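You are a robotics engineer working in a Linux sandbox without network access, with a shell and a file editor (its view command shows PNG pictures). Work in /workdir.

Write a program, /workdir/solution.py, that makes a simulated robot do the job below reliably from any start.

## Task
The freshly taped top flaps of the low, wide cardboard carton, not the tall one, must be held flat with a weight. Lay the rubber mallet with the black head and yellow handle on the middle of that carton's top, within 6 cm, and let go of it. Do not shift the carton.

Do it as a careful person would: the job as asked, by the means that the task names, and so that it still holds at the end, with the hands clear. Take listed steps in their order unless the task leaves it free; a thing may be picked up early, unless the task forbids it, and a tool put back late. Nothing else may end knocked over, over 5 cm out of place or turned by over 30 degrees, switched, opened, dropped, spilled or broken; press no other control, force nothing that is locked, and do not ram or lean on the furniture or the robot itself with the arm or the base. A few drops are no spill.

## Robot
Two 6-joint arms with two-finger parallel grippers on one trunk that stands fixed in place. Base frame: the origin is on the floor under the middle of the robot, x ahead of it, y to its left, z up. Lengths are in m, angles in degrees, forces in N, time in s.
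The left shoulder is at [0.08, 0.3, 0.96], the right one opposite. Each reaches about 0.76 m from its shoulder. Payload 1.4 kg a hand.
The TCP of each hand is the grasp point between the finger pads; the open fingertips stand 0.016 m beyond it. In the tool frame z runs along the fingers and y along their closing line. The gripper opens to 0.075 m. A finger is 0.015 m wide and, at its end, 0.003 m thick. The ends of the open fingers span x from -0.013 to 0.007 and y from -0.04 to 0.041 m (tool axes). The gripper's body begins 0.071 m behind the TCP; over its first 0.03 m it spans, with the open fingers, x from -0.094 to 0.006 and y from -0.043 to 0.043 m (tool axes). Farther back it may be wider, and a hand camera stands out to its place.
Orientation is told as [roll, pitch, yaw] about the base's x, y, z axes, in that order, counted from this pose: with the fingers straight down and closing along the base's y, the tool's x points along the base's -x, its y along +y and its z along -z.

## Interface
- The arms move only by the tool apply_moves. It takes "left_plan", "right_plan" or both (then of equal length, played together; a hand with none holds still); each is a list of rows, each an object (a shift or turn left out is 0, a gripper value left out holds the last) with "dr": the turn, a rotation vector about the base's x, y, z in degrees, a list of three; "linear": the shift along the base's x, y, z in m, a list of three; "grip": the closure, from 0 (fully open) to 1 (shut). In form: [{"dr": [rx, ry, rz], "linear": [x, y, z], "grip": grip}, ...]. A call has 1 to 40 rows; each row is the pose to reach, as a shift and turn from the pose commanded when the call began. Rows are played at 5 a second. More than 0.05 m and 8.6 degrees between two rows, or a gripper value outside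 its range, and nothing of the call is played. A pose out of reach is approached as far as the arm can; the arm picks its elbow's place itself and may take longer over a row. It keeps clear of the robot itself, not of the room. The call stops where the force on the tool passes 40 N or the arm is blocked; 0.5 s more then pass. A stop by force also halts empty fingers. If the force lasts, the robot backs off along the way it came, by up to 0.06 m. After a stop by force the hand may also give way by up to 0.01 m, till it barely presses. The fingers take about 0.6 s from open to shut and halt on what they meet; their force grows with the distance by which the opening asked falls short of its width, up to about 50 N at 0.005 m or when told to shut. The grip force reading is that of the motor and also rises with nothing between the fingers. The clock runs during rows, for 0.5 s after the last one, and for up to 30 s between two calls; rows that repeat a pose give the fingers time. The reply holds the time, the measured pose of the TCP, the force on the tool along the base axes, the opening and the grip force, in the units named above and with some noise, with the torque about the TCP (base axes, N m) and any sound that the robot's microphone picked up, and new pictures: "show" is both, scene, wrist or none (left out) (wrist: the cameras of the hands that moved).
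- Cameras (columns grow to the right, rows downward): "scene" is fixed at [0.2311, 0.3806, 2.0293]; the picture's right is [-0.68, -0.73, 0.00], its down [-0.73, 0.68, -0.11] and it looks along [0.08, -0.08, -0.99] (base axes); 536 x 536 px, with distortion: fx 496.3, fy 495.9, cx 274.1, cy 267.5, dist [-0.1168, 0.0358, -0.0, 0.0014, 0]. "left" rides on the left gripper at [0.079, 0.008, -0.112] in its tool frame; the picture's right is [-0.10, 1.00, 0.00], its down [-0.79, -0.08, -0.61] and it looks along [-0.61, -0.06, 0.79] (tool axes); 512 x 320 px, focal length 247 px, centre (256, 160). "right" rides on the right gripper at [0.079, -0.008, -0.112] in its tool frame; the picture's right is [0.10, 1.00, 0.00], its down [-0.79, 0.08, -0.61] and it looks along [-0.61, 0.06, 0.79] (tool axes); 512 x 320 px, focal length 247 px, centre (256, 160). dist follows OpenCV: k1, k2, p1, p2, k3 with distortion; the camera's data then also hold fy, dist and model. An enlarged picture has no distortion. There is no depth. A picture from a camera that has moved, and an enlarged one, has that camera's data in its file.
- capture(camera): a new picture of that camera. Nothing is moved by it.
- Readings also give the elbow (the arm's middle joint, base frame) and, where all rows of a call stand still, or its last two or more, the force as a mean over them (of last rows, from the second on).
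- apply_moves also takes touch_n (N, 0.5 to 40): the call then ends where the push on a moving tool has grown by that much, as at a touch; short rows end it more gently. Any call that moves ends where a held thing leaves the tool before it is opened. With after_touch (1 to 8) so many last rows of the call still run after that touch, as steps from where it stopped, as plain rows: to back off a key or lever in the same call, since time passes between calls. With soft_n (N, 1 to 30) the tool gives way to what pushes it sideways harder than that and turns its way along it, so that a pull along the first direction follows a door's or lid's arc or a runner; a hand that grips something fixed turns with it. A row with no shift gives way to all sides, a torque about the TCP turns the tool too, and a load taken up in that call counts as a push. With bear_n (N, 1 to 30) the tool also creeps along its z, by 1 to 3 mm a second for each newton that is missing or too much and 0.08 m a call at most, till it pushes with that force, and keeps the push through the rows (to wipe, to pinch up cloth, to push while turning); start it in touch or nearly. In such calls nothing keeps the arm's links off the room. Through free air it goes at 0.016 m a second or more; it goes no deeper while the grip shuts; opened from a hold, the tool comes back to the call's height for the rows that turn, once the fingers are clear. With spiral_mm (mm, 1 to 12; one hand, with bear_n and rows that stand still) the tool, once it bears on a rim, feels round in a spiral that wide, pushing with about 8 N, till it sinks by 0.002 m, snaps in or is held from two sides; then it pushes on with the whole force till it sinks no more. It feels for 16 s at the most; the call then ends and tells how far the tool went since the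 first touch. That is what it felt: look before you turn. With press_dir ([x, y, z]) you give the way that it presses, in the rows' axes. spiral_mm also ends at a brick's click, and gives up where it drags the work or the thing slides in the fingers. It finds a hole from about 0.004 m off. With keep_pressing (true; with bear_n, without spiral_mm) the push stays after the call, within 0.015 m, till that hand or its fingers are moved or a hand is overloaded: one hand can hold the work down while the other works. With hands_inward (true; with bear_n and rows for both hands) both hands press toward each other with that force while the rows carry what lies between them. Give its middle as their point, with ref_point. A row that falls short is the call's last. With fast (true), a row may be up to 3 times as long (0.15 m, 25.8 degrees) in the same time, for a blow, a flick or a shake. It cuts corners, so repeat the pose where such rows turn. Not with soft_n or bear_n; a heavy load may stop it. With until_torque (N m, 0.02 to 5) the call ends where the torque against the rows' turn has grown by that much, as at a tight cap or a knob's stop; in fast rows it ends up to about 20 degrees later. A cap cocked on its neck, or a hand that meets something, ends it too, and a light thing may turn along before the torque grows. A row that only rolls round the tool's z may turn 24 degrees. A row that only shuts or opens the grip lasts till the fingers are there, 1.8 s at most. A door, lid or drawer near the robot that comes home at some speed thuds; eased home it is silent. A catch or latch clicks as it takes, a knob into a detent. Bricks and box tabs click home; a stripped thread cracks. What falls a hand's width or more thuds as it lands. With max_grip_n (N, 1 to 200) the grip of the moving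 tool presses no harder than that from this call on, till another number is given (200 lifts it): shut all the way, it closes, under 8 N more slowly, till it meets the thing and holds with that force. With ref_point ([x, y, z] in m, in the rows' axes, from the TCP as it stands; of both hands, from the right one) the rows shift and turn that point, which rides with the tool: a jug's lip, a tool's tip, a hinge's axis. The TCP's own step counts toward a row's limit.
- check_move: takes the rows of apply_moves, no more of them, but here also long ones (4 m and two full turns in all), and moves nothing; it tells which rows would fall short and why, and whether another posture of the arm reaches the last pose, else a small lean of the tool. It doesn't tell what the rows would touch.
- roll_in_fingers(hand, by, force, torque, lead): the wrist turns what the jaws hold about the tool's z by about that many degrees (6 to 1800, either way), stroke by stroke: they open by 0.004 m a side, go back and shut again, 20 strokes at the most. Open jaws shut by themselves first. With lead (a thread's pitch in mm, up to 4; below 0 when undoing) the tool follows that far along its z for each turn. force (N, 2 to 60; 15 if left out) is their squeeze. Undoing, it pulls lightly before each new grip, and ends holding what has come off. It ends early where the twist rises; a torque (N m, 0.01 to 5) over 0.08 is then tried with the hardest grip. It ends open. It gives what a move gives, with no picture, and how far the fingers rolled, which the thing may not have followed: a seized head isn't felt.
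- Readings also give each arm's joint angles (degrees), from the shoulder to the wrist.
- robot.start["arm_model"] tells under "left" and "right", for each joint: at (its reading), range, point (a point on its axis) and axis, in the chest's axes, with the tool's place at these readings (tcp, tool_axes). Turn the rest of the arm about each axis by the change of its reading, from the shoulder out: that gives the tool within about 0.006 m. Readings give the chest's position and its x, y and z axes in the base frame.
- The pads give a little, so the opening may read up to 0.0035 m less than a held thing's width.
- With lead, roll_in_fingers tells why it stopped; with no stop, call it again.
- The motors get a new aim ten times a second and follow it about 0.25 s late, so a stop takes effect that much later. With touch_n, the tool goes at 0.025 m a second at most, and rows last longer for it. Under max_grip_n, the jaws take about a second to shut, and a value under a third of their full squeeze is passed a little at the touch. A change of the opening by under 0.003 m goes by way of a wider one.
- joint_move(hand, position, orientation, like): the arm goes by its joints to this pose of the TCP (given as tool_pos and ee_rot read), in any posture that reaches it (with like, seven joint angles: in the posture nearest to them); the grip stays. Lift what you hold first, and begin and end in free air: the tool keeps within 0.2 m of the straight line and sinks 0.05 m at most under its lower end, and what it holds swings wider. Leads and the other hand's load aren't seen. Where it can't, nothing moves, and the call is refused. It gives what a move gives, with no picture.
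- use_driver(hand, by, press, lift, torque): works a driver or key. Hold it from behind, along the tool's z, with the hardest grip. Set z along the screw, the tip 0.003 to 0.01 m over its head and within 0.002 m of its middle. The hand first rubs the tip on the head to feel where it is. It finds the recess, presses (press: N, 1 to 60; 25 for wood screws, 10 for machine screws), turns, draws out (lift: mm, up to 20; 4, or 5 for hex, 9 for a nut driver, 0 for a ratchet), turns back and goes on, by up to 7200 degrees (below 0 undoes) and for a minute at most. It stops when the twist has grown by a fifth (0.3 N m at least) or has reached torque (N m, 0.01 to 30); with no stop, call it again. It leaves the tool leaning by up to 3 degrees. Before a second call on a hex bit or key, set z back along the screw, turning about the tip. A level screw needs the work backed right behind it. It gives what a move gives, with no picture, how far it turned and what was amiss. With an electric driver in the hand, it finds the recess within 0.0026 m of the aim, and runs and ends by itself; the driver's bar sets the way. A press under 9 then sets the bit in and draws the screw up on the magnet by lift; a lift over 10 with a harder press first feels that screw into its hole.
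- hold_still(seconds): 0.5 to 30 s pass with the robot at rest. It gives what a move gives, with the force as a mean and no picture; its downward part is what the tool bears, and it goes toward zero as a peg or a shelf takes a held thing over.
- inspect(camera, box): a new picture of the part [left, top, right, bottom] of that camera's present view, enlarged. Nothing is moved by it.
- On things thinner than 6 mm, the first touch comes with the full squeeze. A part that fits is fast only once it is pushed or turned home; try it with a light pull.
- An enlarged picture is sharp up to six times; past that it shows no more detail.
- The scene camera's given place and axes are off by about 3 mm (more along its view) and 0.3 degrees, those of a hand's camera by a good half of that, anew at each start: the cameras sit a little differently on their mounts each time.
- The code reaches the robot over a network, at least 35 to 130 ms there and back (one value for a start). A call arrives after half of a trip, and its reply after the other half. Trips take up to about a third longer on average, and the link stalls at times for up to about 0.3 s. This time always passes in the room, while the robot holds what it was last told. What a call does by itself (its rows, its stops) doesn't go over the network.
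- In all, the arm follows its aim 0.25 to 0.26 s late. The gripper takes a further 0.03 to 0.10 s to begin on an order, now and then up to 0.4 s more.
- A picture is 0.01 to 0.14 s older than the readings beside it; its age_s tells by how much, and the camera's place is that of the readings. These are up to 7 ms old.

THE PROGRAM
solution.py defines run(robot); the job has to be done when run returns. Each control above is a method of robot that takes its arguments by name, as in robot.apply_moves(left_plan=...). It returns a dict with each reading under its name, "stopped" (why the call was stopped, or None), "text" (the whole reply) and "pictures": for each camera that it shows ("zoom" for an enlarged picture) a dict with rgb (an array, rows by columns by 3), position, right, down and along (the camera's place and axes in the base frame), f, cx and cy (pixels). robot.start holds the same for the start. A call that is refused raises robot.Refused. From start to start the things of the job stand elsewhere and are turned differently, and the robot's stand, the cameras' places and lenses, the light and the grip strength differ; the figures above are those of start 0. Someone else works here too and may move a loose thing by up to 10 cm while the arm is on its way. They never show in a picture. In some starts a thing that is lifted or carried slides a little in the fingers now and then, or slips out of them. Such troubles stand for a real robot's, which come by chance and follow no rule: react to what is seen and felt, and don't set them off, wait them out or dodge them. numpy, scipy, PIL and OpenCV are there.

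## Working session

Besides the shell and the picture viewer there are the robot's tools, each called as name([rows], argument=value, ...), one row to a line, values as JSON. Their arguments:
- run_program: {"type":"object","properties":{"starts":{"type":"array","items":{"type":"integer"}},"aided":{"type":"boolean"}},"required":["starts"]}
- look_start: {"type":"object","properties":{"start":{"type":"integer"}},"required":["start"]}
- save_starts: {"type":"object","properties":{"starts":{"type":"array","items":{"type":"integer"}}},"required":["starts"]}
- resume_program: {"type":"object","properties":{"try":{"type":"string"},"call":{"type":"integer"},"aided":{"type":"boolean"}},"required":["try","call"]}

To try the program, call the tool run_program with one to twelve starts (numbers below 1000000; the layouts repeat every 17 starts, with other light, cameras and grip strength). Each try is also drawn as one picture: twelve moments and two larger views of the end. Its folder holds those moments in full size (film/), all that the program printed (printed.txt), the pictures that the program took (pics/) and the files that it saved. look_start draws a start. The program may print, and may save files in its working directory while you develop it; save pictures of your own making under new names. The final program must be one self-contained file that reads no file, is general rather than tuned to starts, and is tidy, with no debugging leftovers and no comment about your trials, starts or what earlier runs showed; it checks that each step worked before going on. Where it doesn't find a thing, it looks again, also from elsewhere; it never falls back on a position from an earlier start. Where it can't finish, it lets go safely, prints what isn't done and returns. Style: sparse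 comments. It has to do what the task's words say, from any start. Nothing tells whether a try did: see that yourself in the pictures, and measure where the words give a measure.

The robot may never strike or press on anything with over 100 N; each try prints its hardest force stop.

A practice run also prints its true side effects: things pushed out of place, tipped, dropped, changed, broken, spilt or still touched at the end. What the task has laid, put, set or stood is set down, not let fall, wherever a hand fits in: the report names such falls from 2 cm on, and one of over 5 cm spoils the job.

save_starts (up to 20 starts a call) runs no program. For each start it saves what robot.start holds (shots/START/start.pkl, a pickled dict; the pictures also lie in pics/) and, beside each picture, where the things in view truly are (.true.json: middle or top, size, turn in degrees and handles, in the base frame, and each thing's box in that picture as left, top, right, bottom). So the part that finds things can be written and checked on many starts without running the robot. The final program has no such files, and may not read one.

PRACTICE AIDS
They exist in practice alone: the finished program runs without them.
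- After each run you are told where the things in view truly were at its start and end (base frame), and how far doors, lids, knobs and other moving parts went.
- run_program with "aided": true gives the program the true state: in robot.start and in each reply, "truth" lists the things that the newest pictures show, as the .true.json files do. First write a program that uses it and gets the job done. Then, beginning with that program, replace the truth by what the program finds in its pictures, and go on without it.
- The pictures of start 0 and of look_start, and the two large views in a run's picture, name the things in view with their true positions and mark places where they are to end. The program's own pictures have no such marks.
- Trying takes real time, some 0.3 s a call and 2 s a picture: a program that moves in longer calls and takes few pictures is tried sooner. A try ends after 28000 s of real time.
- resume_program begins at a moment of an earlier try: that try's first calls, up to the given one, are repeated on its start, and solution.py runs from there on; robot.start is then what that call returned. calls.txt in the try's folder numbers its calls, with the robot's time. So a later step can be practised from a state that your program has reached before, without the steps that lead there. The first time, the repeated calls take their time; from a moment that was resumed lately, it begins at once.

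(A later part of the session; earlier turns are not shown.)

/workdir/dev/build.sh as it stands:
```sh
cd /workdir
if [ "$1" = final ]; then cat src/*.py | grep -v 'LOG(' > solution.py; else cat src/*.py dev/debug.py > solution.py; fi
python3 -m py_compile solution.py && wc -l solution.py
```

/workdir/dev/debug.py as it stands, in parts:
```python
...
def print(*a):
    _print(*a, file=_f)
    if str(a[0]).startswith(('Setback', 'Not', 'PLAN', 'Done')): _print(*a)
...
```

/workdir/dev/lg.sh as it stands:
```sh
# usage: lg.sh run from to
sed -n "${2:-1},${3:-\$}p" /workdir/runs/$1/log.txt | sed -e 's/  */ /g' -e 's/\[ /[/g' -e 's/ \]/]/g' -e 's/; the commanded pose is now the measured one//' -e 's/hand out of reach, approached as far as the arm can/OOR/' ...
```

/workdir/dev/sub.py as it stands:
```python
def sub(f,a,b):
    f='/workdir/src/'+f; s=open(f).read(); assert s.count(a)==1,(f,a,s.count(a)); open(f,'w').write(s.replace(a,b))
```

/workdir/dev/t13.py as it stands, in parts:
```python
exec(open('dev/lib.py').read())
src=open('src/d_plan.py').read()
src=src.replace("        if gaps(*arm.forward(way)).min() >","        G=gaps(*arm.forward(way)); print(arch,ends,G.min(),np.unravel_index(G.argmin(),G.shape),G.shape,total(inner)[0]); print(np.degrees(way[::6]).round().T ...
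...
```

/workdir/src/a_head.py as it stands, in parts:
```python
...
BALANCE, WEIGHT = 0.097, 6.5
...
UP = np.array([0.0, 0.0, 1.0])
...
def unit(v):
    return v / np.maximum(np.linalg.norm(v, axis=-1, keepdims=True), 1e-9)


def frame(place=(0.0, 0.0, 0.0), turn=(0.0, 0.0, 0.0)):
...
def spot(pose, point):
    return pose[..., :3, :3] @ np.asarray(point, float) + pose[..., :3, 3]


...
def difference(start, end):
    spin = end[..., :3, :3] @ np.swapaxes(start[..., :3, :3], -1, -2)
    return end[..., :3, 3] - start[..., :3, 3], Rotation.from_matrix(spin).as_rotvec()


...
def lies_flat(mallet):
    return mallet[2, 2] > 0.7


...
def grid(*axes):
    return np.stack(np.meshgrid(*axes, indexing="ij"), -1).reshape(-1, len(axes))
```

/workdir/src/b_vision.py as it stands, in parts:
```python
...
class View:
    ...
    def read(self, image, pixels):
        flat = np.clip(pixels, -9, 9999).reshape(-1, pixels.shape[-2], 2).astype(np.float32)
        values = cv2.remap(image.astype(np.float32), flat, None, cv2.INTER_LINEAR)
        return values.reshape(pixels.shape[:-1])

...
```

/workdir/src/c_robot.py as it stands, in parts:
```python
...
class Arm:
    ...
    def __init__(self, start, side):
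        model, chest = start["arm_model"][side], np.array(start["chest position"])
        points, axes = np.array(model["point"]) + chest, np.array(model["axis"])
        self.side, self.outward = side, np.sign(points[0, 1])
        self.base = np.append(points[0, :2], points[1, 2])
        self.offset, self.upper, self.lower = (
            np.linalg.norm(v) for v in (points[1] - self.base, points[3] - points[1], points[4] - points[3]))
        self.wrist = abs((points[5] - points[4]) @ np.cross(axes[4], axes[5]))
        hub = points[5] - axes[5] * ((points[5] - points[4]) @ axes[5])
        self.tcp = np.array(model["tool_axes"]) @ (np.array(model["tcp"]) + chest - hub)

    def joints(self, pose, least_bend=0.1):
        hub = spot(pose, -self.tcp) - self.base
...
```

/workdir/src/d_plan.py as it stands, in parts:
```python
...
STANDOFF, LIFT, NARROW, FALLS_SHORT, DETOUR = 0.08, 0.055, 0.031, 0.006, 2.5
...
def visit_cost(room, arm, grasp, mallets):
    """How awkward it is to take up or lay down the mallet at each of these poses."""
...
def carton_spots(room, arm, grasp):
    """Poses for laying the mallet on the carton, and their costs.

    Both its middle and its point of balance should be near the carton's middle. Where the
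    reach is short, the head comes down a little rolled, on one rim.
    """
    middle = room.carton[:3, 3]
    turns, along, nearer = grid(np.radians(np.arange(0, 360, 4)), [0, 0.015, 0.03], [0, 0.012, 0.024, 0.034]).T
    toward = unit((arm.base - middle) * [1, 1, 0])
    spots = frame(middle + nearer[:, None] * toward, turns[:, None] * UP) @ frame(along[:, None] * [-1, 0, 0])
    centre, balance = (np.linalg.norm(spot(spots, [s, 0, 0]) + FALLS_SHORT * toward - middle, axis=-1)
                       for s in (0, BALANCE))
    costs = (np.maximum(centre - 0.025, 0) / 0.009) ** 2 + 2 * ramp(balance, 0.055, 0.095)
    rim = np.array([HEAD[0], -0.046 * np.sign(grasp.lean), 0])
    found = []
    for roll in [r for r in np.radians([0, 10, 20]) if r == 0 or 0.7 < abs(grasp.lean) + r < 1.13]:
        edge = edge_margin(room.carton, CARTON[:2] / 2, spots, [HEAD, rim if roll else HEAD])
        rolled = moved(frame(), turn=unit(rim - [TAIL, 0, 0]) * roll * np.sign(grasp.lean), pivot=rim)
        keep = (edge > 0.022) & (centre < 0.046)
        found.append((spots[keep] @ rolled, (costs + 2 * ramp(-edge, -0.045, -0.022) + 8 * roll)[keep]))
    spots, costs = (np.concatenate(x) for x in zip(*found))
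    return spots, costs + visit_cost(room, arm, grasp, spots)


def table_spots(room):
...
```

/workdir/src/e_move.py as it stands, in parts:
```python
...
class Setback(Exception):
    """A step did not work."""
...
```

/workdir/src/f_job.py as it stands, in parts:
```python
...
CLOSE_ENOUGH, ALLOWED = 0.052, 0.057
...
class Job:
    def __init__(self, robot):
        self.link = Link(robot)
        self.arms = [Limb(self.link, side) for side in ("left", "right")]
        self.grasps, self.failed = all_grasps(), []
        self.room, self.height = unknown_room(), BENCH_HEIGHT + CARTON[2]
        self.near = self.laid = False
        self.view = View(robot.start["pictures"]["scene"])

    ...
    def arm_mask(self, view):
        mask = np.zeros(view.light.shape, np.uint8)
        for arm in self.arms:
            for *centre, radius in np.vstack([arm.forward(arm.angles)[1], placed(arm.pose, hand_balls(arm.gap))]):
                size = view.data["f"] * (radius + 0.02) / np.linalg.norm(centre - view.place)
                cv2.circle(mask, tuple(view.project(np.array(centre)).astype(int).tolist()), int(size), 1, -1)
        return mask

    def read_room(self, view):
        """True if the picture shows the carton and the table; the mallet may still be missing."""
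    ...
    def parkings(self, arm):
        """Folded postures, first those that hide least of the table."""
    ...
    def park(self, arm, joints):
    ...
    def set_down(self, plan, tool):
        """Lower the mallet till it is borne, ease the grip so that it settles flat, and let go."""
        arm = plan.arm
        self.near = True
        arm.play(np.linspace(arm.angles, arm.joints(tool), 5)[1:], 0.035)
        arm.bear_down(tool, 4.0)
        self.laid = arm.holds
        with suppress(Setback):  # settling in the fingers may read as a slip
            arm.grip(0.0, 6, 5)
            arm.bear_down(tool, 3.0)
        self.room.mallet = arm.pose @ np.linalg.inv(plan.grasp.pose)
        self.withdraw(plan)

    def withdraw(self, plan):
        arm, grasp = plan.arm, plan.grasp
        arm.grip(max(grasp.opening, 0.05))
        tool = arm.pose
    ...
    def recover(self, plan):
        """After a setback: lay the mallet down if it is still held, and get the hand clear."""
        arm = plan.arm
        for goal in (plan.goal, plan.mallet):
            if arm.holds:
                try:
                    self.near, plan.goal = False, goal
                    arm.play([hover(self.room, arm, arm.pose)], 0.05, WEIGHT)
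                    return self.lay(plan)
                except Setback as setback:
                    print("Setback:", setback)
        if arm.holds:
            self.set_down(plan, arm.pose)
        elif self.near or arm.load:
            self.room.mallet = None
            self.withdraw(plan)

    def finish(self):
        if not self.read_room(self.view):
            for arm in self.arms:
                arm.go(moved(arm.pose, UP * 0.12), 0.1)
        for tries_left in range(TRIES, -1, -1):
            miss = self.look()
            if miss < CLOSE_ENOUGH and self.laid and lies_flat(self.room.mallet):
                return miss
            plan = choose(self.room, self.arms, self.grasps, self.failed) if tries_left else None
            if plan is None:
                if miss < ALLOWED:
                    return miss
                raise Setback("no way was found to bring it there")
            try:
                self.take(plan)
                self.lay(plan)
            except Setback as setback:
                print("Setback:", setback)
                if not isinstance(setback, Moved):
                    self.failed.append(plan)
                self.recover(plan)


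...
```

```bash
cd /workdir && python3 dev/err.py 014 015 016 017 018; grep -E "ROOM|PLAN|SIGHT|Setback" runs/018_start42/log.txt | head -40; ls runs | tail -20
```

```text
radial tang along |e| dyaw planned final dist lean roll
[[-12   8 -12  14  -5  27  40 377  12   0]
 [  5  14   4  15  -4  27  27 392   0   0]
 [ -2   3  -2   3  -5  27  29 393   0   0]
 [  0  -8   7   8  -3  30  24 443  12   0]
 [ -6  -1   3   6  -3  30  27 445 -12   0]
 [-16  -4  16  16  -3  30  14 448   0   0]
 [-14  -1   6  14  -2  26  29 482 -24   0]
 [  0 -14  14  14  -1  30  16 482  12   0]
 [  1 -14 -12  14  -2  26  40 495 -24   0]
 [  3   8  -2   9  -3  25  26 537  24   0]
 [-10  -9  13  13  -1  24  35 592  12   0]
 [  1  -6   2   6  -1  24  24 594  12   0]
 [ -3  -1   1   3  -2  26  26 597  44   0]
 [ -1  -6  -5   6  -2  26  33 599  44   0]
 [  0   2  -2   2  -1  20  22 600  34   0]
 [-11   3   9  11  -2  30  21 607  44   0]
 [ -3   4  -3   5   1  31  36 608  34   0]
 [ -4  -1   1   4   0  26  27 609 -34   0]
 [  7   8  -7  11   1  21  25 610 -34   0]
 [ -5   1   2   5   2  30  31 611  34   0]
 [  1   0   0   1   0  27  27 612 -34   0]
 [ -2  -1   0   2   0  30  30 614 -34   0]
 [  2   0  -2   2   2  25  26 629  44   0]
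 [ -1   5   5   5   1  26  21 631 -34   0]
 [  2   0  -2   2   1   5   8 633   0   0]
 [ -8   9   6  12   2  21  25 644  44   0]
 [ -6  16  14  17   2  22  23 645  34  10]
 [-12 -11 -13  16   0  31  47 645  44   0]
 [  0  10  10  10   2  22  16 646  44   0]
 [-20   1  -6  20   1  32  51 647  34   9]
 [-10  -8 -10  13   2  24  36 651  44   0]
 [-13 -11 -10  17   2  30  47 654  24  20]
 [-14   2  -5  14   1  30  37 674  44   9]
 [-10   6  -2  12  -1  29  36 682 -54   0]
 [-29 -12  -6  32   1  25  55 684  54   0]
 [-28  -9  -3  30   1  24  53 684  54   0]
 [-28 -13  -7  31   1  25  55 684  54   0]
 [-18 -11  -7  21  -1  24  44 684  54   0]
 [-28 -10  -4  30   1  24  53 684  54   0]
 [-28 -13  -7  30   1  24  53 684  54   0]
 [ -4   0   1   4  -1  29  30 684 -54   0]
 [  1   2  -3   3   3  30  33 686  54   0]
 [-28 -12  -4  31   1  25  56 688  54   0]
 [ -1  -6  -6   6  -2  24  26 697  54   0]
 [-24  -1   5  24  -2  30  35 712 -54  10]
 [-12   2   4  13   3  27  37 731 -54  10]
 [ -3  -9  -8   9   4  35  42 732 -54  10]
 [ -4  -3  -2   5   3  24  28 732 -54  10]
 [-10  -6  -3  11   0  24  34 732 -54  10]
 [-12   8  -4  14   0  34  47 734 -54  10]
 [-10  -5  -3  11   5  26  37 735 -54   9]
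 [ -4   0   1   4   1  25  28 738 -54  10]
 [ -2  -9  -7   9   0  25  29 738 -54   9]
 [ -2  -2  -1   2   1  25  27 742 -54  10]
 [ 13   9 -13  16  23  24  24 744  44  20]]
[ -7.7  -1.8  -1.1  12.1   0.4  26.3  32.9 626.5   5.9   3. ] [ 9.9  7.4  6.8  8.4  3.7  4.3 11.3 96.7 41.2  5.3]
ROOM carton [0.609 0.17  0.923] 149 mallet [0.376 0.009 0.786] -42 flat
PLAN right lean 54 tilt 0 cam-head s 0.087 cost 4.7 roll 0 [0.591 0.154 0.923] -60
   SIGHT ag 0.84 y 0.99 d 0.94 shift [  3.  19. -11.] turn [-0.1  0.1 -0.2]
   SIGHT ag 0.72 y 0.99 d 0.91 shift [1. 0. 3.] turn [-0.9  0.5  0. ]
   SIGHT ag 0.66 y 0.88 d 0.92 shift [ 1.  2. -1.] turn [ 1.1 -1.2 -1.8]
   SIGHT ag 0.75 y 0.62 d 0.92 shift [ 2. -1.  0.] turn [-0.2  0.4  0.7]
ROOM carton [0.609 0.17  0.922] 149 mallet [0.564 0.142 0.923] -59 flat
PLAN right lean 54 tilt 0 cam-head s 0.087 cost 4.7 roll 0 [0.585 0.167 0.922] -64
   SIGHT ag 0.82 y 0.99 d 0.90 shift [  3.  21. -10.] turn [-1.2 -0.2 -0.3]
   SIGHT ag 0.73 y 0.99 d 0.81 shift [ 4. -0.  4.] turn [-0.9  0.7  0.1]
   SIGHT ag 0.69 y 0.90 d 0.90 shift [-1.  2. -1.] turn [ 1.4 -1.  -1.6]
   SIGHT ag 0.75 y 0.72 d 0.89 shift [ 0. -0.  0.] turn [ 0.2 -0.   0. ]
ROOM carton [0.61  0.17  0.922] 149 mallet [0.556 0.157 0.923] -63 flat
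PLAN right lean 54 tilt 0 cam-head s 0.087 cost 4.7 roll 0 [0.591 0.154 0.922] -60
   SIGHT ag 0.85 y 0.99 d 0.88 shift [ 2. 21. -9.] turn [-2.  -0.1  0.1]
   SIGHT ag 0.75 y 0.99 d 0.90 shift [ 4. -0.  4.] turn [-0.9  0.7  0.2]
   SIGHT ag 0.70 y 0.90 d 0.92 shift [-1.  2. -1.] turn [ 1.7 -1.1 -1.6]
   SIGHT ag 0.77 y 0.73 d 0.85 shift [0. 0. 0.] turn [ 0.5 -0.1 -0.1]
ROOM carton [0.61  0.17  0.922] 149 mallet [0.561 0.144 0.923] -59 flat
PLAN right lean 54 tilt 0 cam-head s 0.087 cost 4.7 roll 0 [0.591 0.154 0.922] -60
   SIGHT ag 0.87 y 0.99 d 0.86 shift [ 2. 20. -9.] turn [-1.5  0.1 -0.1]
   SIGHT ag 0.74 y 0.99 d 0.82 shift [ 3. -0.  3.] turn [-0.4  0.4 -0.1]
   SIGHT ag 0.71 y 0.91 d 0.90 shift [1. 1. 0.] turn [ 1.  -0.5 -0.9]
   SIGHT ag 0.78 y 0.74 d 0.95 shift [ 0.  1. -0.] turn [ 0.2 -0.4 -0.5]
ROOM carton [0.61  0.17  0.922] 149 mallet [0.561 0.145 0.923] -59 flat
PLAN right lean 54 tilt 0 cam-head s 0.087 cost 4.7 roll 0 [0.592 0.154 0.922] -60
   SIGHT ag 0.85 y 0.99 d 0.87 shift [ 3. 21. -9.] turn [-1.2 -0.2 -0.3]
   SIGHT ag 0.74 y 0.99 d 0.87 shift [ 4. -1.  3.] turn [-1.   0.7  0.2]
   SIGHT ag 0.69 y 0.90 d 0.91 shift [-0.  2. -1.] turn [ 1.5 -1.  -1.5]
   SIGHT ag 0.76 y 0.71 d 0.87 shift [1. 0. 0.] turn [0.1 0.1 0. ]
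ROOM carton [0.61  0.17  0.922] 149 mallet [0.563 0.145 0.922] -59 flat
PLAN right lean 54 tilt 0 cam-head s 0.087 cost 4.7 roll 0 [0.592 0.154 0.922] -60
   SIGHT ag 0.85 y 0.99 d 0.86 shift [ 3. 20. -9.] turn [-1.8  0.   0. ]
   SIGHT ag 0.72 y 0.99 d 0.87 shift [ 4. -0.  4.] turn [-0.4  0.6 -0.2]
   SIGHT ag 0.69 y 0.90 d 0.92 shift [-2.  2. -1.] turn [ 1.6 -1.4 -1.6]
   SIGHT ag 0.76 y 0.74 d 0.87 shift [ 2.  0. -0.] turn [0.3 0.3 0.1]
ROOM carton [0.61  0.17  0.922] 149 mallet [0.564 0.143 0.923] -59 flat
PLAN right lean 54 tilt 0 cam-head s 0.087 cost 4.7 roll 0 [0.592 0.154 0.922] -60
   SIGHT ag 0.86 y 0.99 d 0.94 shift [ 3. 20. -9.] turn [-1.3 -0.1 -0.2]
   SIGHT ag 0.75 y 0.99 d 0.87 shift [ 4. -1.  4.] turn [-1.1  0.9  0.3]
017_start30
017_start31
017_start32
017_start33
017_start34
017_start35
017_start36
017_start37
018_start38
018_start39
018_start40
018_start41
018_start42
018_start43
018_start44
018_start45
018_start46
018_start47
018_start48
018_start49
```

```bash
cd /workdir && ls shots/3 shots/3/pics; cat shots/3/pics/*scene.true.json | head -60; cat runs/018_start42/printed.txt | tail -5; ls runs/018_start42
```

```text
shots/3:
pics
start.pkl

shots/3/pics:
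000_left.json
000_left.png
000_left.true.json
000_right.json
000_right.png
000_right.true.json
000_scene.json
000_scene.png
000_scene.true.json
{"time_s": 0.0, "things": [{"name": "rubber mallet", "centre": [0.559, -0.123, 0.819], "size": [0.319, 0.101, 0.058], "yaw": 124.0, "tilt": 0, "foot_top_z": [0.79, 0.848], "handles": [[0.615, -0.206, 0.805]], "box": [211, 258, 312, 400]}, {"name": "carton", "centre": [0.803, 0.066, 0.859], "size": [0.38, 0.3, 0.137], "yaw": -128.0, "tilt": 0, "foot_top_z": [0.79, 0.927], "box": [278, 126, 516, 371]}, {"name": "tape measure", "centre": [0.741, -0.246, 0.823], "size": [0.072, 0.032, 0.067], "yaw": -135.0, "tilt": 1, "foot_top_z": [0.79, 0.857], "box": [333, 379, 369, 414]}]}PLAN right lean 54 tilt 0 cam-head s 0.087 cost 4.7 roll 0 [0.591 0.154 0.922] -60
PLAN right lean 54 tilt 0 cam-head s 0.087 cost 4.7 roll 0 [0.592 0.154 0.922] -60
PLAN right lean 54 tilt 0 cam-head s 0.087 cost 4.7 roll 0 [0.592 0.154 0.922] -60
PLAN right lean 54 tilt 0 cam-head s 0.087 cost 4.7 roll 0 [0.592 0.154 0.922] -60
Done: the mallet lies 4.3 cm from the middle of the low carton's top.
calls.txt
film
film.png
log.txt
pics
printed.txt
sights.pkl
solution.py
```

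View /workdir/start0/pics/000_scene.png

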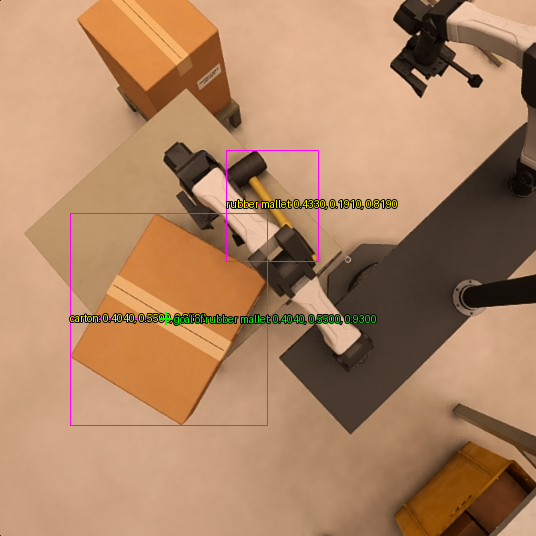

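```bash
cd /workdir && cat dev/sub.py && python3 - <<'EOF'
exec(open('dev/sub.py').read())
sub('d_plan.py', '''    Both its middle and its point of balance should be near the carton's middle. Where the
    reach is short, the head comes down a little rolled, on one rim.
    """
    middle = room.carton[:3, 3]
    turns, along, nearer = grid(np.radians(np.arange(0, 360, 4)), [0, 0.015, 0.03], [0, 0.012, 0.024, 0.034]).T
    toward = unit((arm.base - middle) * [1, 1, 0])
    spots = frame(middle + nearer[:, None] * toward, turns[:, None] * UP) @ frame(along[:, None] * [-1, 0, 0])
    centre, balance = (np.linalg.norm(spot(spots, [s, 0, 0]) + FALLS_SHORT * toward - middle, axis=-1)
                       for s in (0, BALANCE))
''', '''    Both its middle and its point of balance should be near the carton's middle. Where the
    reach is short, the head comes down a little rolled, on one rim. The poses allow for the
    drift with which this arm's last load has landed.
    """
    middle = room.carton[:3, 3]
    turns, along, nearer = grid(np.radians(np.arange(0, 360, 4)), [0, 0.015, 0.03], [0.006, 0.018, 0.03, 0.04]).T
    toward = unit((arm.base - middle) * [1, 1, 0])
    spots = frame(middle + nearer[:, None] * toward, turns[:, None] * UP) @ frame(along[:, None] * [-1, 0, 0])
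    centre, balance = (np.linalg.norm(spot(spots, [s, 0, 0]) - middle, axis=-1) for s in (0, BALANCE))
''')
sub('d_plan.py', '''    spots, costs = (np.concatenate(x) for x in zip(*found))
    return spots, costs + visit_cost(room, arm, grasp, spots)
''', '''    spots, costs = (np.concatenate(x) for x in zip(*found))
    spots = frame(-(FALLS_SHORT * toward if arm.drift is None else arm.drift)) @ spots
    return spots, costs + visit_cost(room, arm, grasp, spots)
''')
EOF
grep -n "Arm(" dev/*.py | head
```

```text
def sub(f,a,b):
    f='/workdir/src/'+f; s=open(f).read(); assert s.count(a)==1,(f,a,s.count(a)); open(f,'w').write(s.replace(a,b))
dev/debug.py:38:        s.arms = {h: Arm(robot.start, h) for h in ("left", "right")}
dev/jl.py:6:d,_=load(0); A={h[0]:Arm(d,h) for h in('left','right')}
dev/t1.py:7:    a=Arm(d,h); print(vars(a)); print(a.ik(*pose(d,h)),d[h+'_joint angles'])
dev/t1.py:8:d=pickle.load(open(f'shots/3/start.pkl','rb'));a=Arm(d,'left')
dev/t10.py:5:a=Arm(d,'left'); print(a.base,a.offset,a.upper,a.lower,a.wrist,a.tool)
dev/t10.py:9:        a=Arm(d,h); P=frame(d[h+'_tool_pos']); P[:3,:3]=Rotation.from_euler('xyz',d[h+'_ee_rot'],degrees=True).as_matrix()@np.diag([-1,1,-1])
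dev/t3.py:4:st=pickle.load(open('shots/3/start.pkl','rb')); arm=Arm(st,'left')
dev/t7.py:12:        a=Arm(d,h); P=frame(d[h+'_tool_pos']); P[:3,:3]=Rotation.from_euler('xyz',d[h+'_ee_rot'],degrees=True).as_matrix()@np.diag([-1,1,-1])
dev/t9.py:7:    arms=[Arm(d,h) for h in('left','right')]
```

```bash
cd /workdir && python3 - <<'EOF'
exec(open('dev/sub.py').read())
sub('c_robot.py', '''        self.tcp = np.array(model["tool_axes"]) @ (np.array(model["tcp"]) + chest - hub)
''', '''        self.tcp = np.array(model["tool_axes"]) @ (np.array(model["tcp"]) + chest - hub)
        self.drift = None
''')
sub('f_job.py', '''        self.near = self.laid = False
''', '''        self.near, self.laid = False, None
''')
sub('f_job.py', '''        self.laid = False
        above''', '''        self.laid = None
        above''')
sub('f_job.py', '''        self.laid = arm.holds
''', '''        self.laid = plan if arm.holds else None
''')
sub('f_job.py', '''            if miss < CLOSE_ENOUGH and self.laid and lies_flat(self.room.mallet):
                return miss
''', '''            if self.laid and np.isfinite(miss) and lies_flat(self.room.mallet):
                if miss < CLOSE_ENOUGH:
                    return miss
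                drift = difference(self.laid.goal, self.room.mallet)[0]
                if np.linalg.norm(drift) < 0.045:
                    self.laid.arm.drift = drift * [1, 1, 0]
''')
sub('f_job.py', '''            for arm in self.arms:
                self.park(arm, self.parkings(arm)[k])
            if self''', '''            try:
                for arm in self.arms:
                    self.park(arm, self.parkings(arm)[k])
            except Setback as setback:
                print("Setback:", setback)
                continue
            if self''')
sub('f_job.py', '''        if arm.holds:
            self.set_down(plan, arm.pose)
        elif self.near or arm.load:
            self.room.mallet = None
            self.withdraw(plan)
''', '''        with suppress(Setback):
            if arm.holds:
                self.set_down(plan, arm.pose)
            elif self.near or arm.load:
                self.room.mallet = None
                self.withdraw(plan)
        if arm.holds:
            raise Setback("there was no place to set it down")
''')
EOF
sh dev/build.sh; sh dev/lg.sh 018_start49 1 200 170
```

```text
1225 solution.py
 1 t14 l n9 [-64 47 146] [3 -41 10] -> [334 347 1032] [0 -40 10] F [3 0 4] gap 0.0752 lag [0 0 -1] q [0.1 0.4 0.5 -0.4 0.1 -0.3] 
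 T rub [0.489, -0.066, 0.819] yaw -7.0 tilt 0 z [0.79, 0.848]
 T car [0.804, 0.081, 0.859] yaw -40.0 tilt 0 z [0.79, 0.927]
 2 t18 r n9 [-65 -49 146] [-4 -40 -10] -> [333 -349 1032] [0 -40 -10] F [3 -1 3] gap 0.075 lag [0 -1 -1] q [-0.1 0.3 0.4 -0.5 -0.3 0.1] 
 3 capture scene
ROOM carton [0.811 0.08 0.924] 140 mallet [0.495 -0.068 0.785] -7 flat
PLAN right lean 0 tilt 28 cam-tail s 0.075 cost 14.5 roll 0 [0.518 -0.102 0.787] 108
 4 t30 r n2 [0 0 0] [0 0 0] -> [333 -349 1031] [0 -40 -10] F [2 0 2] gap 0.0661 lag [0 -1 0] q [-0.1 0.2 0.2 -0.3 -0. -0.] 
 5 t37 r n18 [198 281 -162] [1 9 4] -> [530 -70 873] [0 -31 -7] F [-6 -6 -1] gap 0.0661 lag [0 1 -4] q [0.2 -0.5 0. -0.4 -0.5 0.2] 
 6 capture right
 SIGHT ag 0.70 y 0.99 d 0.93 shift [-2. 6. 3.] turn [1.5 -1.4 -3.2]
 7 capture scene
 8 t39 r n4 [11 -3 -28] [1 -1 -4] -> [542 -70 848] [2 -33 -11] F [-1 1 1] gap 0.0661 lag [0 -2 -7] q [-0.1 -0.8 0.1 -0.2 -0.6 0.6] 
 9 capture right
 SIGHT ag 0.64 y 0.99 d 0.93 shift [1. -3. 1.] turn [0.6 0.4 0.1]
 10 t41 r n4 [18 0 -20] [2 0 1] -> [557 -72 826] [2 -32 -12] F [-10 -5 0] gap 0.0661 lag [3 1 -4] q [-0.2 -0.8 -0.6 -0.3 0.6 -0.4] 
 11 capture right
 SIGHT ag 0.83 y 0.99 d 0.95 shift [-1. -0. 1.] turn [0.2 0.6 0.5]
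 12 t42 r n3 [6 -2 -8] [0 0 1] -> [564 -73 819] [3 -32 -11] F [-4 -1 1] gap 0.0661 lag [2 -1 -5] q [-0.3 -1. -0.7 0.1 0.4 -0.2] 
 13 t43 r n3 [4 -2 -9] [0 0 0] -> [566 -75 810] [3 -32 -11] F [-6 -2 2] gap 0.0661 lag [3 -1 -5] q [-0.3 -1.4 -1.6 0.5 0.2 -0.3] 
 14 t44 r n1 [1 -1 -3] [0 0 0] -> [570 -74 810] [3 -32 -11] F [-7 -2 1] gap 0.0661 lag [1 -2 -7] q [-0.2 -1.2 -0.8 0.1 -0. -0.2] 
 15 t45 r n2 [-2 -2 -4] [0 0 0] -> [570 -74 810] [3 -32 -11] F [4 3 4] gap 0.066 lag [-1 -4 -12] q [-0.2 -0.9 0.9 -1.2 -0.3 -0.1] 
 16 capture right
 SIGHT ag 0.94 y 0.99 d 0.93 shift [-0. 0. 0.] turn [-0.2 0.5 0.2]
 17 t47 r n2 [0 0 0] [0 0 0] -> [572 -73 809] [4 -32 -11] F [-1 1 3] gap 0.0227 lag [-3 -5 -11] q [-0.2 -1.1 0. 0.4 -0.6 -0.1] 
 T rub [0.49, -0.063, 0.819] yaw -7.0 tilt 0 z [0.79, 0.848]
 18 t50 r n15 [18 9 110] [3 -7 0] -> [569 -75 866] [4 -32 -11] F [-4 -3 -7] gap 0.0227 lag [17 5 42] q [-0.1 2.9 -1.8 -1.6 -0.7 0.1] 
 T rub [0.487, -0.065, 0.875] yaw -7.0 tilt 1 z [0.843, 0.907]
 19 t57 r n13 [-22 -3 -15] [-9 8 40] -> [551 -76 876] [-1 -24 31] F [-11 -3 -6] gap 0.0227 lag [13 4 18] q [-0.1 0.8 -1.5 -1.4 -0. -0.3] 
 T rub [0.485, -0.118, 0.897] yaw 33.0 tilt 10 z [0.84, 0.955]
 20 t60 r n12 [-15 11 -2] [-1 -1 39] -> [538 -67 874] [0 -24 70] F [-14 -6 -6] gap 0.0226 lag [10 6 18] q [-0.1 1.6 -0.3 -2. 0.8 -0.3] 
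 T rub [0.517, -0.138, 0.894] yaw 73.0 tilt 11 z [0.835, 0.954]
 21 t63 r n13 [-54 39 -23] [6 1 39] -> [491 -32 856] [0 -31 108] F [0 -1 -3] gap 0.0226 lag [3 9 13] q [0.1 1. -0.6 -0.6 2.1 -0.4] 
 T rub [0.521, -0.103, 0.87] yaw 111.0 tilt 6 z [0.823, 0.917]
 22 capture scene
 23 t66 r n10 [11 1 -50] [1 -1 0] -> [498 -28 817] [-1 -34 108] F [9 2 2] gap 0.0226 lag [7 6 3] q [0.3 0.4 0.4 -2.4 0. -0.2] 
 T rub [0.527, -0.101, 0.828] yaw 110.0 tilt 4 z [0.788, 0.867]
 24 t68 r n5 [-13 -12 -16] [-4 3 0] -> [498 -29 815] [-1 -33 108] F [0 -1 2] gap 0.0226 lag [-5 -4 -11] q [0.5 -0.7 0.7 0.3 -2.1 -0.5] 
 T rub [0.527, -0.102, 0.826] yaw 110.0 tilt 3 z [0.789, 0.862]
 25 t69 r n5 [0 0 0] [0 0 0] -> [498 -31 813] [-1 -32 108] F [5 0 3] gap 0.023 lag [-6 -3 -9] q [0.5 -0.4 0.8 0.3 -1.5 -0.4] 
 T rub [0.528, -0.104, 0.819] yaw 110.0 tilt 0 z [0.79, 0.848]
 26 t70 r n1 [0 1 -1] [0 0 0] -> [498 -31 813] [-1 -32 108] F [1 -1 3] gap 0.023 lag [-6 -2 -10] q [0.5 -0.6 0.6 0.2 -1.4 -0.4] 
 27 t72 r n2 [0 0 0] [0 0 0] -> [502 -30 812] [-2 -32 109] F [1 -1 2] gap 0.0657 lag [-9 -3 -9] q [0.4 -0.6 0.5 1.3 -0.6 0.] 
 28 t74 r n8 [11 0 41] [2 -3 0] -> [501 -34 834] [-2 -32 108] F [6 3 -2] gap 0.0658 lag [3 1 11] q [-0.1 0.9 -0.6 0.4 0.2 -0.3] 
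 29 t75 r n4 [0 0 28] [1 0 0] -> [501 -33 864] [-2 -32 109] F [-2 -1 -3] gap 0.0658 lag [2 1 9] q [-0.1 1.1 0.3 -0.5 0.4 -0.1] 
 30 t77 r n4 [-1 -2 24] [-1 1 0] -> [503 -34 897] [-3 -32 109] F [-3 0 -1] gap 0.0658 lag [0 -1 -1] q [-0.1 -0.1 0.1 0. -0. 0.3] 
 31 t84 r n24 [-170 -315 133] [9 -5 -118] -> [333 -349 1030] [0 -41 -10] F [3 0 2] gap 0.0658 lag [-1 -1 0] q [-0.2 0.3 0.4 -0.3 -0.2 0.5] 
 32 capture scene
ROOM carton [0.811 0.08 0.924] 140 mallet [0.535 -0.106 0.787] 110 flat
PLAN left lean -54 tilt -18 cam-head s 0.075 cost 8.9 roll 10 [0.787 0.086 0.928] 92
 33 t94 l n2 [0 0 0] [0 0 0] -> [333 348 1031] [0 -40 10] F [0 -1 -1] gap 0.0399 lag [0 0 0] q [0. 0.2 0.2 -0.2 -0. -0.1] 
 34 t102 l n24 [107 -381 -157] [64 -5 -64] -> [443 -35 880] [54 -6 -85] F [0 2 2] gap 0.0399 lag [-3 2 -6] q [-0.3 -0.6 0.3 0.3 0.6 0.3] 
 35 capture left
 SIGHT ag 0.87 y 0.99 d 0.94 shift [3. 5. -1.] turn [0.8 1. -0.5]
 36 capture scene
 37 t104 l n6 [18 -2 -36] [-3 0 -1] -> [458 -36 846] [54 -8 -85] F [-1 2 2] gap 0.0399 lag [1 1 -8] q [0.2 -1. 0. -0.5 -0.4 0.2] 
 38 capture left
 SIGHT ag 0.78 y 0.99 d 0.94 shift [1. -3. -0.] turn [-0.1 0. 0.4]
 39 t106 l n5 [29 -2 -13] [-1 -1 1] -> [486 -36 829] [54 -9 -85] F [-2 1 1] gap 0.0399 lag [2 -1 -4] q [0.2 -0.9 -0.9 0.3 -0.4 -0.] 
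 40 capture left
 SIGHT ag 0.73 y 0.99 d 0.94 shift [-0. -0. 1.] turn [0.2 0. 0.1]
 41 t108 l n3 [6 4 -9] [1 1 0] -> [492 -34 820] [54 -8 -84] F [-3 4 0] gap 0.0399 lag [1 0 -4] q [0.1 -0.7 -0.7 0.5 -0.4 0.2] 
 42 t109 l n3 [11 -4 -3] [-1 -1 0] -> [502 -37 817] [54 -9 -85] F [-4 4 2] gap 0.0399 lag [2 -1 -3] q [0.2 -0.8 -0.9 0.1 -0.3 0.1] 
 43 t110 l n2 [-1 4 -4] [1 1 0] -> [502 -36 816] [54 -8 -85] F [-3 4 0] gap 0.0399 lag [1 2 -7] q [0.3 -0.9 -0.7 0.7 -0.4 -0.] 
 44 capture left
 SIGHT ag 0.68 y 0.99 d 0.94 shift [-0. -0. 0.] turn [-0.5 -0. 0.1]
 45 t112 l n2 [0 0 0] [0 0 0] -> [503 -36 816] [54 -8 -85] F [-2 2 1] gap 0.0311 lag [1 1 -7] q [0.2 -0.9 -0.7 0.7 -0.4 -0.] 
 46 t112 l n2 [7 0 -3] [-1 -1 0] -> [508 -35 814] [54 -9 -84] F [-2 2 2] gap 0.0311 lag [2 1 -7] q [0.2 -1.1 -0.4 -0.6 -0.2 0.4] 
 47 t114 l n2 [0 0 0] [0 0 0] -> [508 -35 812] [54 -9 -84] F [-4 3 1] gap 0.0205 lag [2 1 -6] q [0.3 -0.8 -0.2 -0.6 -0.3 0.4] 
 48 t117 l n14 [10 -7 107] [-3 -5 1] -> [509 -36 870] [54 -9 -85] F [0 0 -7] gap 0.0173 lag [11 -5 44] q [0. 2.9 -1.5 -1.9 2.5 1.] 
 T rub [0.538, -0.096, 0.863] yaw 104.0 tilt 53 z [0.8, 0.925]
 49 t121 l n9 [68 -60 71] [2 -3 -25] -> [574 -95 970] [60 -10 -106] F [0 -1 1] gap 0.0 lag [14 -6 15] q [1.3 -1.1 -3.9 0.4 -3.8 4.1] stopped in row 9 (left hand): the hel
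 T rub [0.569, -0.161, 0.826] yaw 102.0 tilt 84 z [0.752, 0.9]
Setback: stopped in row 9 (left hand): the held thing left the tool
 50 t123 l n2 [0 0 0] [0 0 0] -> [574 -95 970] [60 -10 -106] F [2 -2 2] gap 0.0502 lag [0 0 0] q [-0. 0.1 0.1 -0.2 -0. -0.] 
 T rub [0.575, -0.16, 0.825] yaw 101.0 tilt 94 z [0.75, 0.899]
 51 t125 l n8 [-23 2 19] [0 0 0] -> [551 -92 978] [60 -10 -106] F [6 -6 0] gap 0.0502 lag [-1 -1 11] q [-0.3 0.8 -0.1 -0.3 0.7 -0.1] 
 T rub [0.574, -0.16, 0.825] yaw 101.0 tilt 92 z [0.752, 0.898]
 52 t126 l n4 [-21 -2 18] [-1 -1 0] -> [532 -95 997] [61 -10 -106] F [6 -7 0] gap 0.0502 lag [-3 0 9] q [-0.3 0.9 0.1 0. 0.6 -0.3] 
 53 t128 l n5 [-8 -1 36] [-1 0 0] -> [522 -96 1027] [61 -10 -106] F [0 0 -2] gap 0.0502 lag [-1 0 15] q [-0.1 1.1 -0.5 0.2 0.1 0.] 
 54 t134 l n24 [-192 440 -9] [-62 27 77] -> [331 347 1033] [0 -40 10] F [0 0 -2] gap 0.0502 lag [-2 -2 0] q [-0.6 0.1 -0.2 0.8 0.7 -0.9] 
 55 capture scene
ROOM carton [0.811 0.08 0.924] 140 mallet [0.553 -0.169 0.821] 102 ON END
PLAN left lean 44 tilt -18 cam-head s 0.075 cost 12.1 roll 20 [0.796 0.099 0.932] -129
 56 t145 l n2 [0 0 0] [0 0 0] -> [330 347 1033] [-1 -40 10] F [1 -1 1] gap 0.0412 lag [-1 -2 1] q [-0.6 0.1 -0.2 0.5 0.7 -0.7] 
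 57 t153 l n27 [177 -429 -133] [61 -5 -79] -> [508 -84 904] [46 -5 -94] F [-5 8 0] gap 0.0412 lag [-2 0 -4] q [-0.3 -0.5 0. 0.2 0.7 0.6] 
 58 capture left
 SIGHT ag 0.83 y 0.99 d 0.93 shift [-1. 4. 2.] turn [2.7 0.3 0.1]
 59 capture scene
 60 t156 l n6 [16 -1 -39] [-1 4 0] -> [521 -85 864] [42 -5 -94] F [-6 6 0] gap 0.0412 lag [2 -1 -3] q [0.1 -0.9 -1.1 0.3 -0. -0.1] 
 61 t156 l n1 [3 -1 4] [0 -1 1] -> [524 -88 868] [43 -5 -94] F [-3 4 -1] gap 0.0412 lag [1 2 -3] q [0.1 -0.3 0.3 -0.6 0.5 -0.1] 
 62 capture left
 SIGHT ag 0.79 y 0.99 d 0.93 shift [3. -2. -1.] turn [1. -1.2 -0.6]
 63 t158 l n4 [19 0 -20] [0 1 1] -> [544 -88 848] [42 -5 -93] F [-8 8 1] gap 0.0412 lag [0 1 -3] q [0. -0.7 -0.8 0.5 0.2 0.1] 
 64 capture left
 SIGHT ag 0.72 y 0.99 d 0.94 shift [1. -1. -0.] turn [-0.4 -0.4 -0.4]
 65 t160 l n3 [8 2 -5] [2 -1 1] -> [551 -87 842] [43 -4 -92] F [-6 7 0] gap 0.0412 lag [1 2 -2] q [0.1 -0.5 -0.5 0.3 0.5 0.5] 
 66 t161 l n3 [5 -4 -9] [-1 1 -1] -> [557 -89 834] [42 -4 -92] F [-9 10 1] gap 0.0412 lag [1 1 -3] q [0.2 0.2 1.1 -0.8 -0.4 0.5] 
 67 t162 l n2 [3 0 -2] [0 -1 0] -> [559 -89 830] [42 -4 -93] F [-4 4 0] gap 0.0412 lag [2 1 -1] q [0.1 0.2 0.7 -0.9 0.1 0.3] 
 68 capture left
 SIGHT ag 0.55 y 0.83 d 0.94 shift [1. -2. 1.] turn [-0.5 0.9 1.]
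 69 t163 l n2 [0 0 0] [0 0 0] -> [559 -89 827] [43 -4 -93] F [2 -3 -1] gap 0.031 lag [2 1 2] q [0.1 -0. -0.3 0.1 0.1 0.3] 
 70 t165 l n2 [0 0 0] [0 0 0] -> [560 -90 831] [42 -5 -93] F [-4 4 1] gap 0.0206 lag [1 2 -2] q [0.1 0.4 1.3 -1.1 0.3 0.3] 
 T rub [0.572, -0.161, 0.825] yaw 102.0 tilt 90 z [0.753, 0.897]
 71 t168 l n12 [4 2 81] [-1 -3 0] -> [552 -82 865] [40 -3 -93] F [9 -9 -5] gap 0.0233 lag [13 -4 45] q [-0. 1.1 -4.8 -0.1 2.5 1.1] 
 T rub [0.553, -0.155, 0.857] yaw 87.0 tilt 130 z [0.795, 0.92]
 72 t169 l n5 [5 -6 38] [-4 -5 1] -> [559 -88 898] [44 -6 -92] F [-7 9 -6] gap 0.0233 lag [11 -4 51] q [-0.3 2.6 -1.9 -2.7 3.5 1.1] 
 T rub [0.563, -0.16, 0.895] yaw 88.0 tilt 126 z [0.824, 0.966]
 73 t178 l n30 [-5 -9 36] [-76 41 44] -> [554 -91 933] [-31 -31 1] F [9 -6 -3] gap 0.0233 lag [11 -11 52] q [0. 1.8 -4. -1.8 -0.7 -1.2] 
 T rub [0.615, -0.099, 0.958] yaw 179.0 tilt 143 z [0.836, 1.08]
 74 t181 l n11 [72 40 71] [-26 7 22] -> [627 -54 990] [-53 -18 36] F [-12 5 -9] gap 0.0233 lag [10 -7 65] q [-0. 0.4 -7.2 -1.3 -0.5 -1.8] 
 T rub [0.684, -0.025, 1.004] yaw -145.0 tilt 134 z [0.9, 1.109]
 75 t184 l n12 [112 106 29] [-24 -1 25] -> [745 46 1024] [-68 -2 67] F [8 -2 -3] gap 0.0233 lag [5 -2 60] q [0.1 1.6 -2.3 -5.2 -0.4 -1.9] 
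 T rub [0.778, 0.103, 1.021] yaw -114.0 tilt 121 z [0.955, 1.088]
 76 capture scene
 T rub [0.778, 0.103, 1.021] yaw -114.0 tilt 121 z [0.954, 1.087]
 77 t188 l n15 [0 0 -82] [2 7 0] -> [744 45 988] [-68 0 66] F [7 -2 1] gap 0.0233 lag [4 -1 14] q [-0.2 -0.3 -2. -0.6 1. -0.1] 
 T rub [0.779, 0.104, 0.985] yaw -115.0 tilt 121 z [0.924, 1.046]
 78 t191 l n10 [-11 5 -49] [5 10 0] -> [746 47 985] [-65 0 67] F [-10 3 0] gap 0.0233 lag [-8 2 -32] q [-0.2 -3. -4.1 7. 0.6 2.3] 
 T rub [0.779, 0.105, 0.984] yaw -113.0 tilt 123 z [0.924, 1.044]
 79 t193 l n5 [0 0 0] [0 0 0] -> [745 48 984] [-64 0 68] F [1 -1 2] gap 0.0242 lag [-7 1 -31] q [-0.1 -2.9 -3.4 5.8 0.4 2.3] 
 T rub [0.778, 0.108, 0.98] yaw -113.0 tilt 124 z [0.919, 1.041]
 80 t194 l n2 [2 -1 6] [0 -1 0] -> [747 47 983] [-65 -1 68] F [11 -2 1] gap 0.0241 lag [-7 2 -25] q [-0.1 -2.4 -3.7 6.3 0.1 2.1] 
 T rub [0.782, 0.107, 0.978] yaw -114.0 tilt 124 z [0.914, 1.041]
 81 t195 l n2 [0 0 0] [0 0 0] -> [742 49 970] [-62 -2 67] F [0 -1 0] gap 0.0501 lag [-2 -1 -12] q [-0.2 -2.2 -3.5 3.3 0.2 0.6] 
 T rub [0.804, 0.104, 0.94] yaw -106.0 tilt 173 z [0.89, 0.989]
 82 t197 l n8 [-14 17 32] [-1 -2 0] -> [726 64 980] [-62 -1 67] F [10 -4 0] gap 0.0501 lag [-1 1 11] q [0.1 0.6 -1.1 1.3 -0. 0.4] 
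 83 t198 l n4 [-19 15 12] [0 0 0] -> [707 79 991] [-62 -1 67] F [14 -3 1] gap 0.0501 lag [0 1 13] q [0.1 0.7 -1. 0.9 0.1 0.5] 
 84 t200 l n5 [-5 7 36] [0 0 0] -> [702 85 1024] [-62 -2 67] F [-2 1 -3] gap 0.0501 lag [0 2 16] q [0.2 0.5 -2. 1.6 -0.1 0.5] 
 85 t207 l n21 [-371 263 -8] [70 11 -26] -> [334 350 1031] [1 -41 10] F [4 0 3] gap 0.0501 lag [-2 1 0] q [-0.4 0.3 0. 0.5 0.9 0.] 
 86 capture scene
ROOM carton [0.811 0.08 0.924] 140 mallet [0.811 0.104 0.922] -106 flat
Done: the mallet lies 2.5 cm from the middle of the low carton's top.
```

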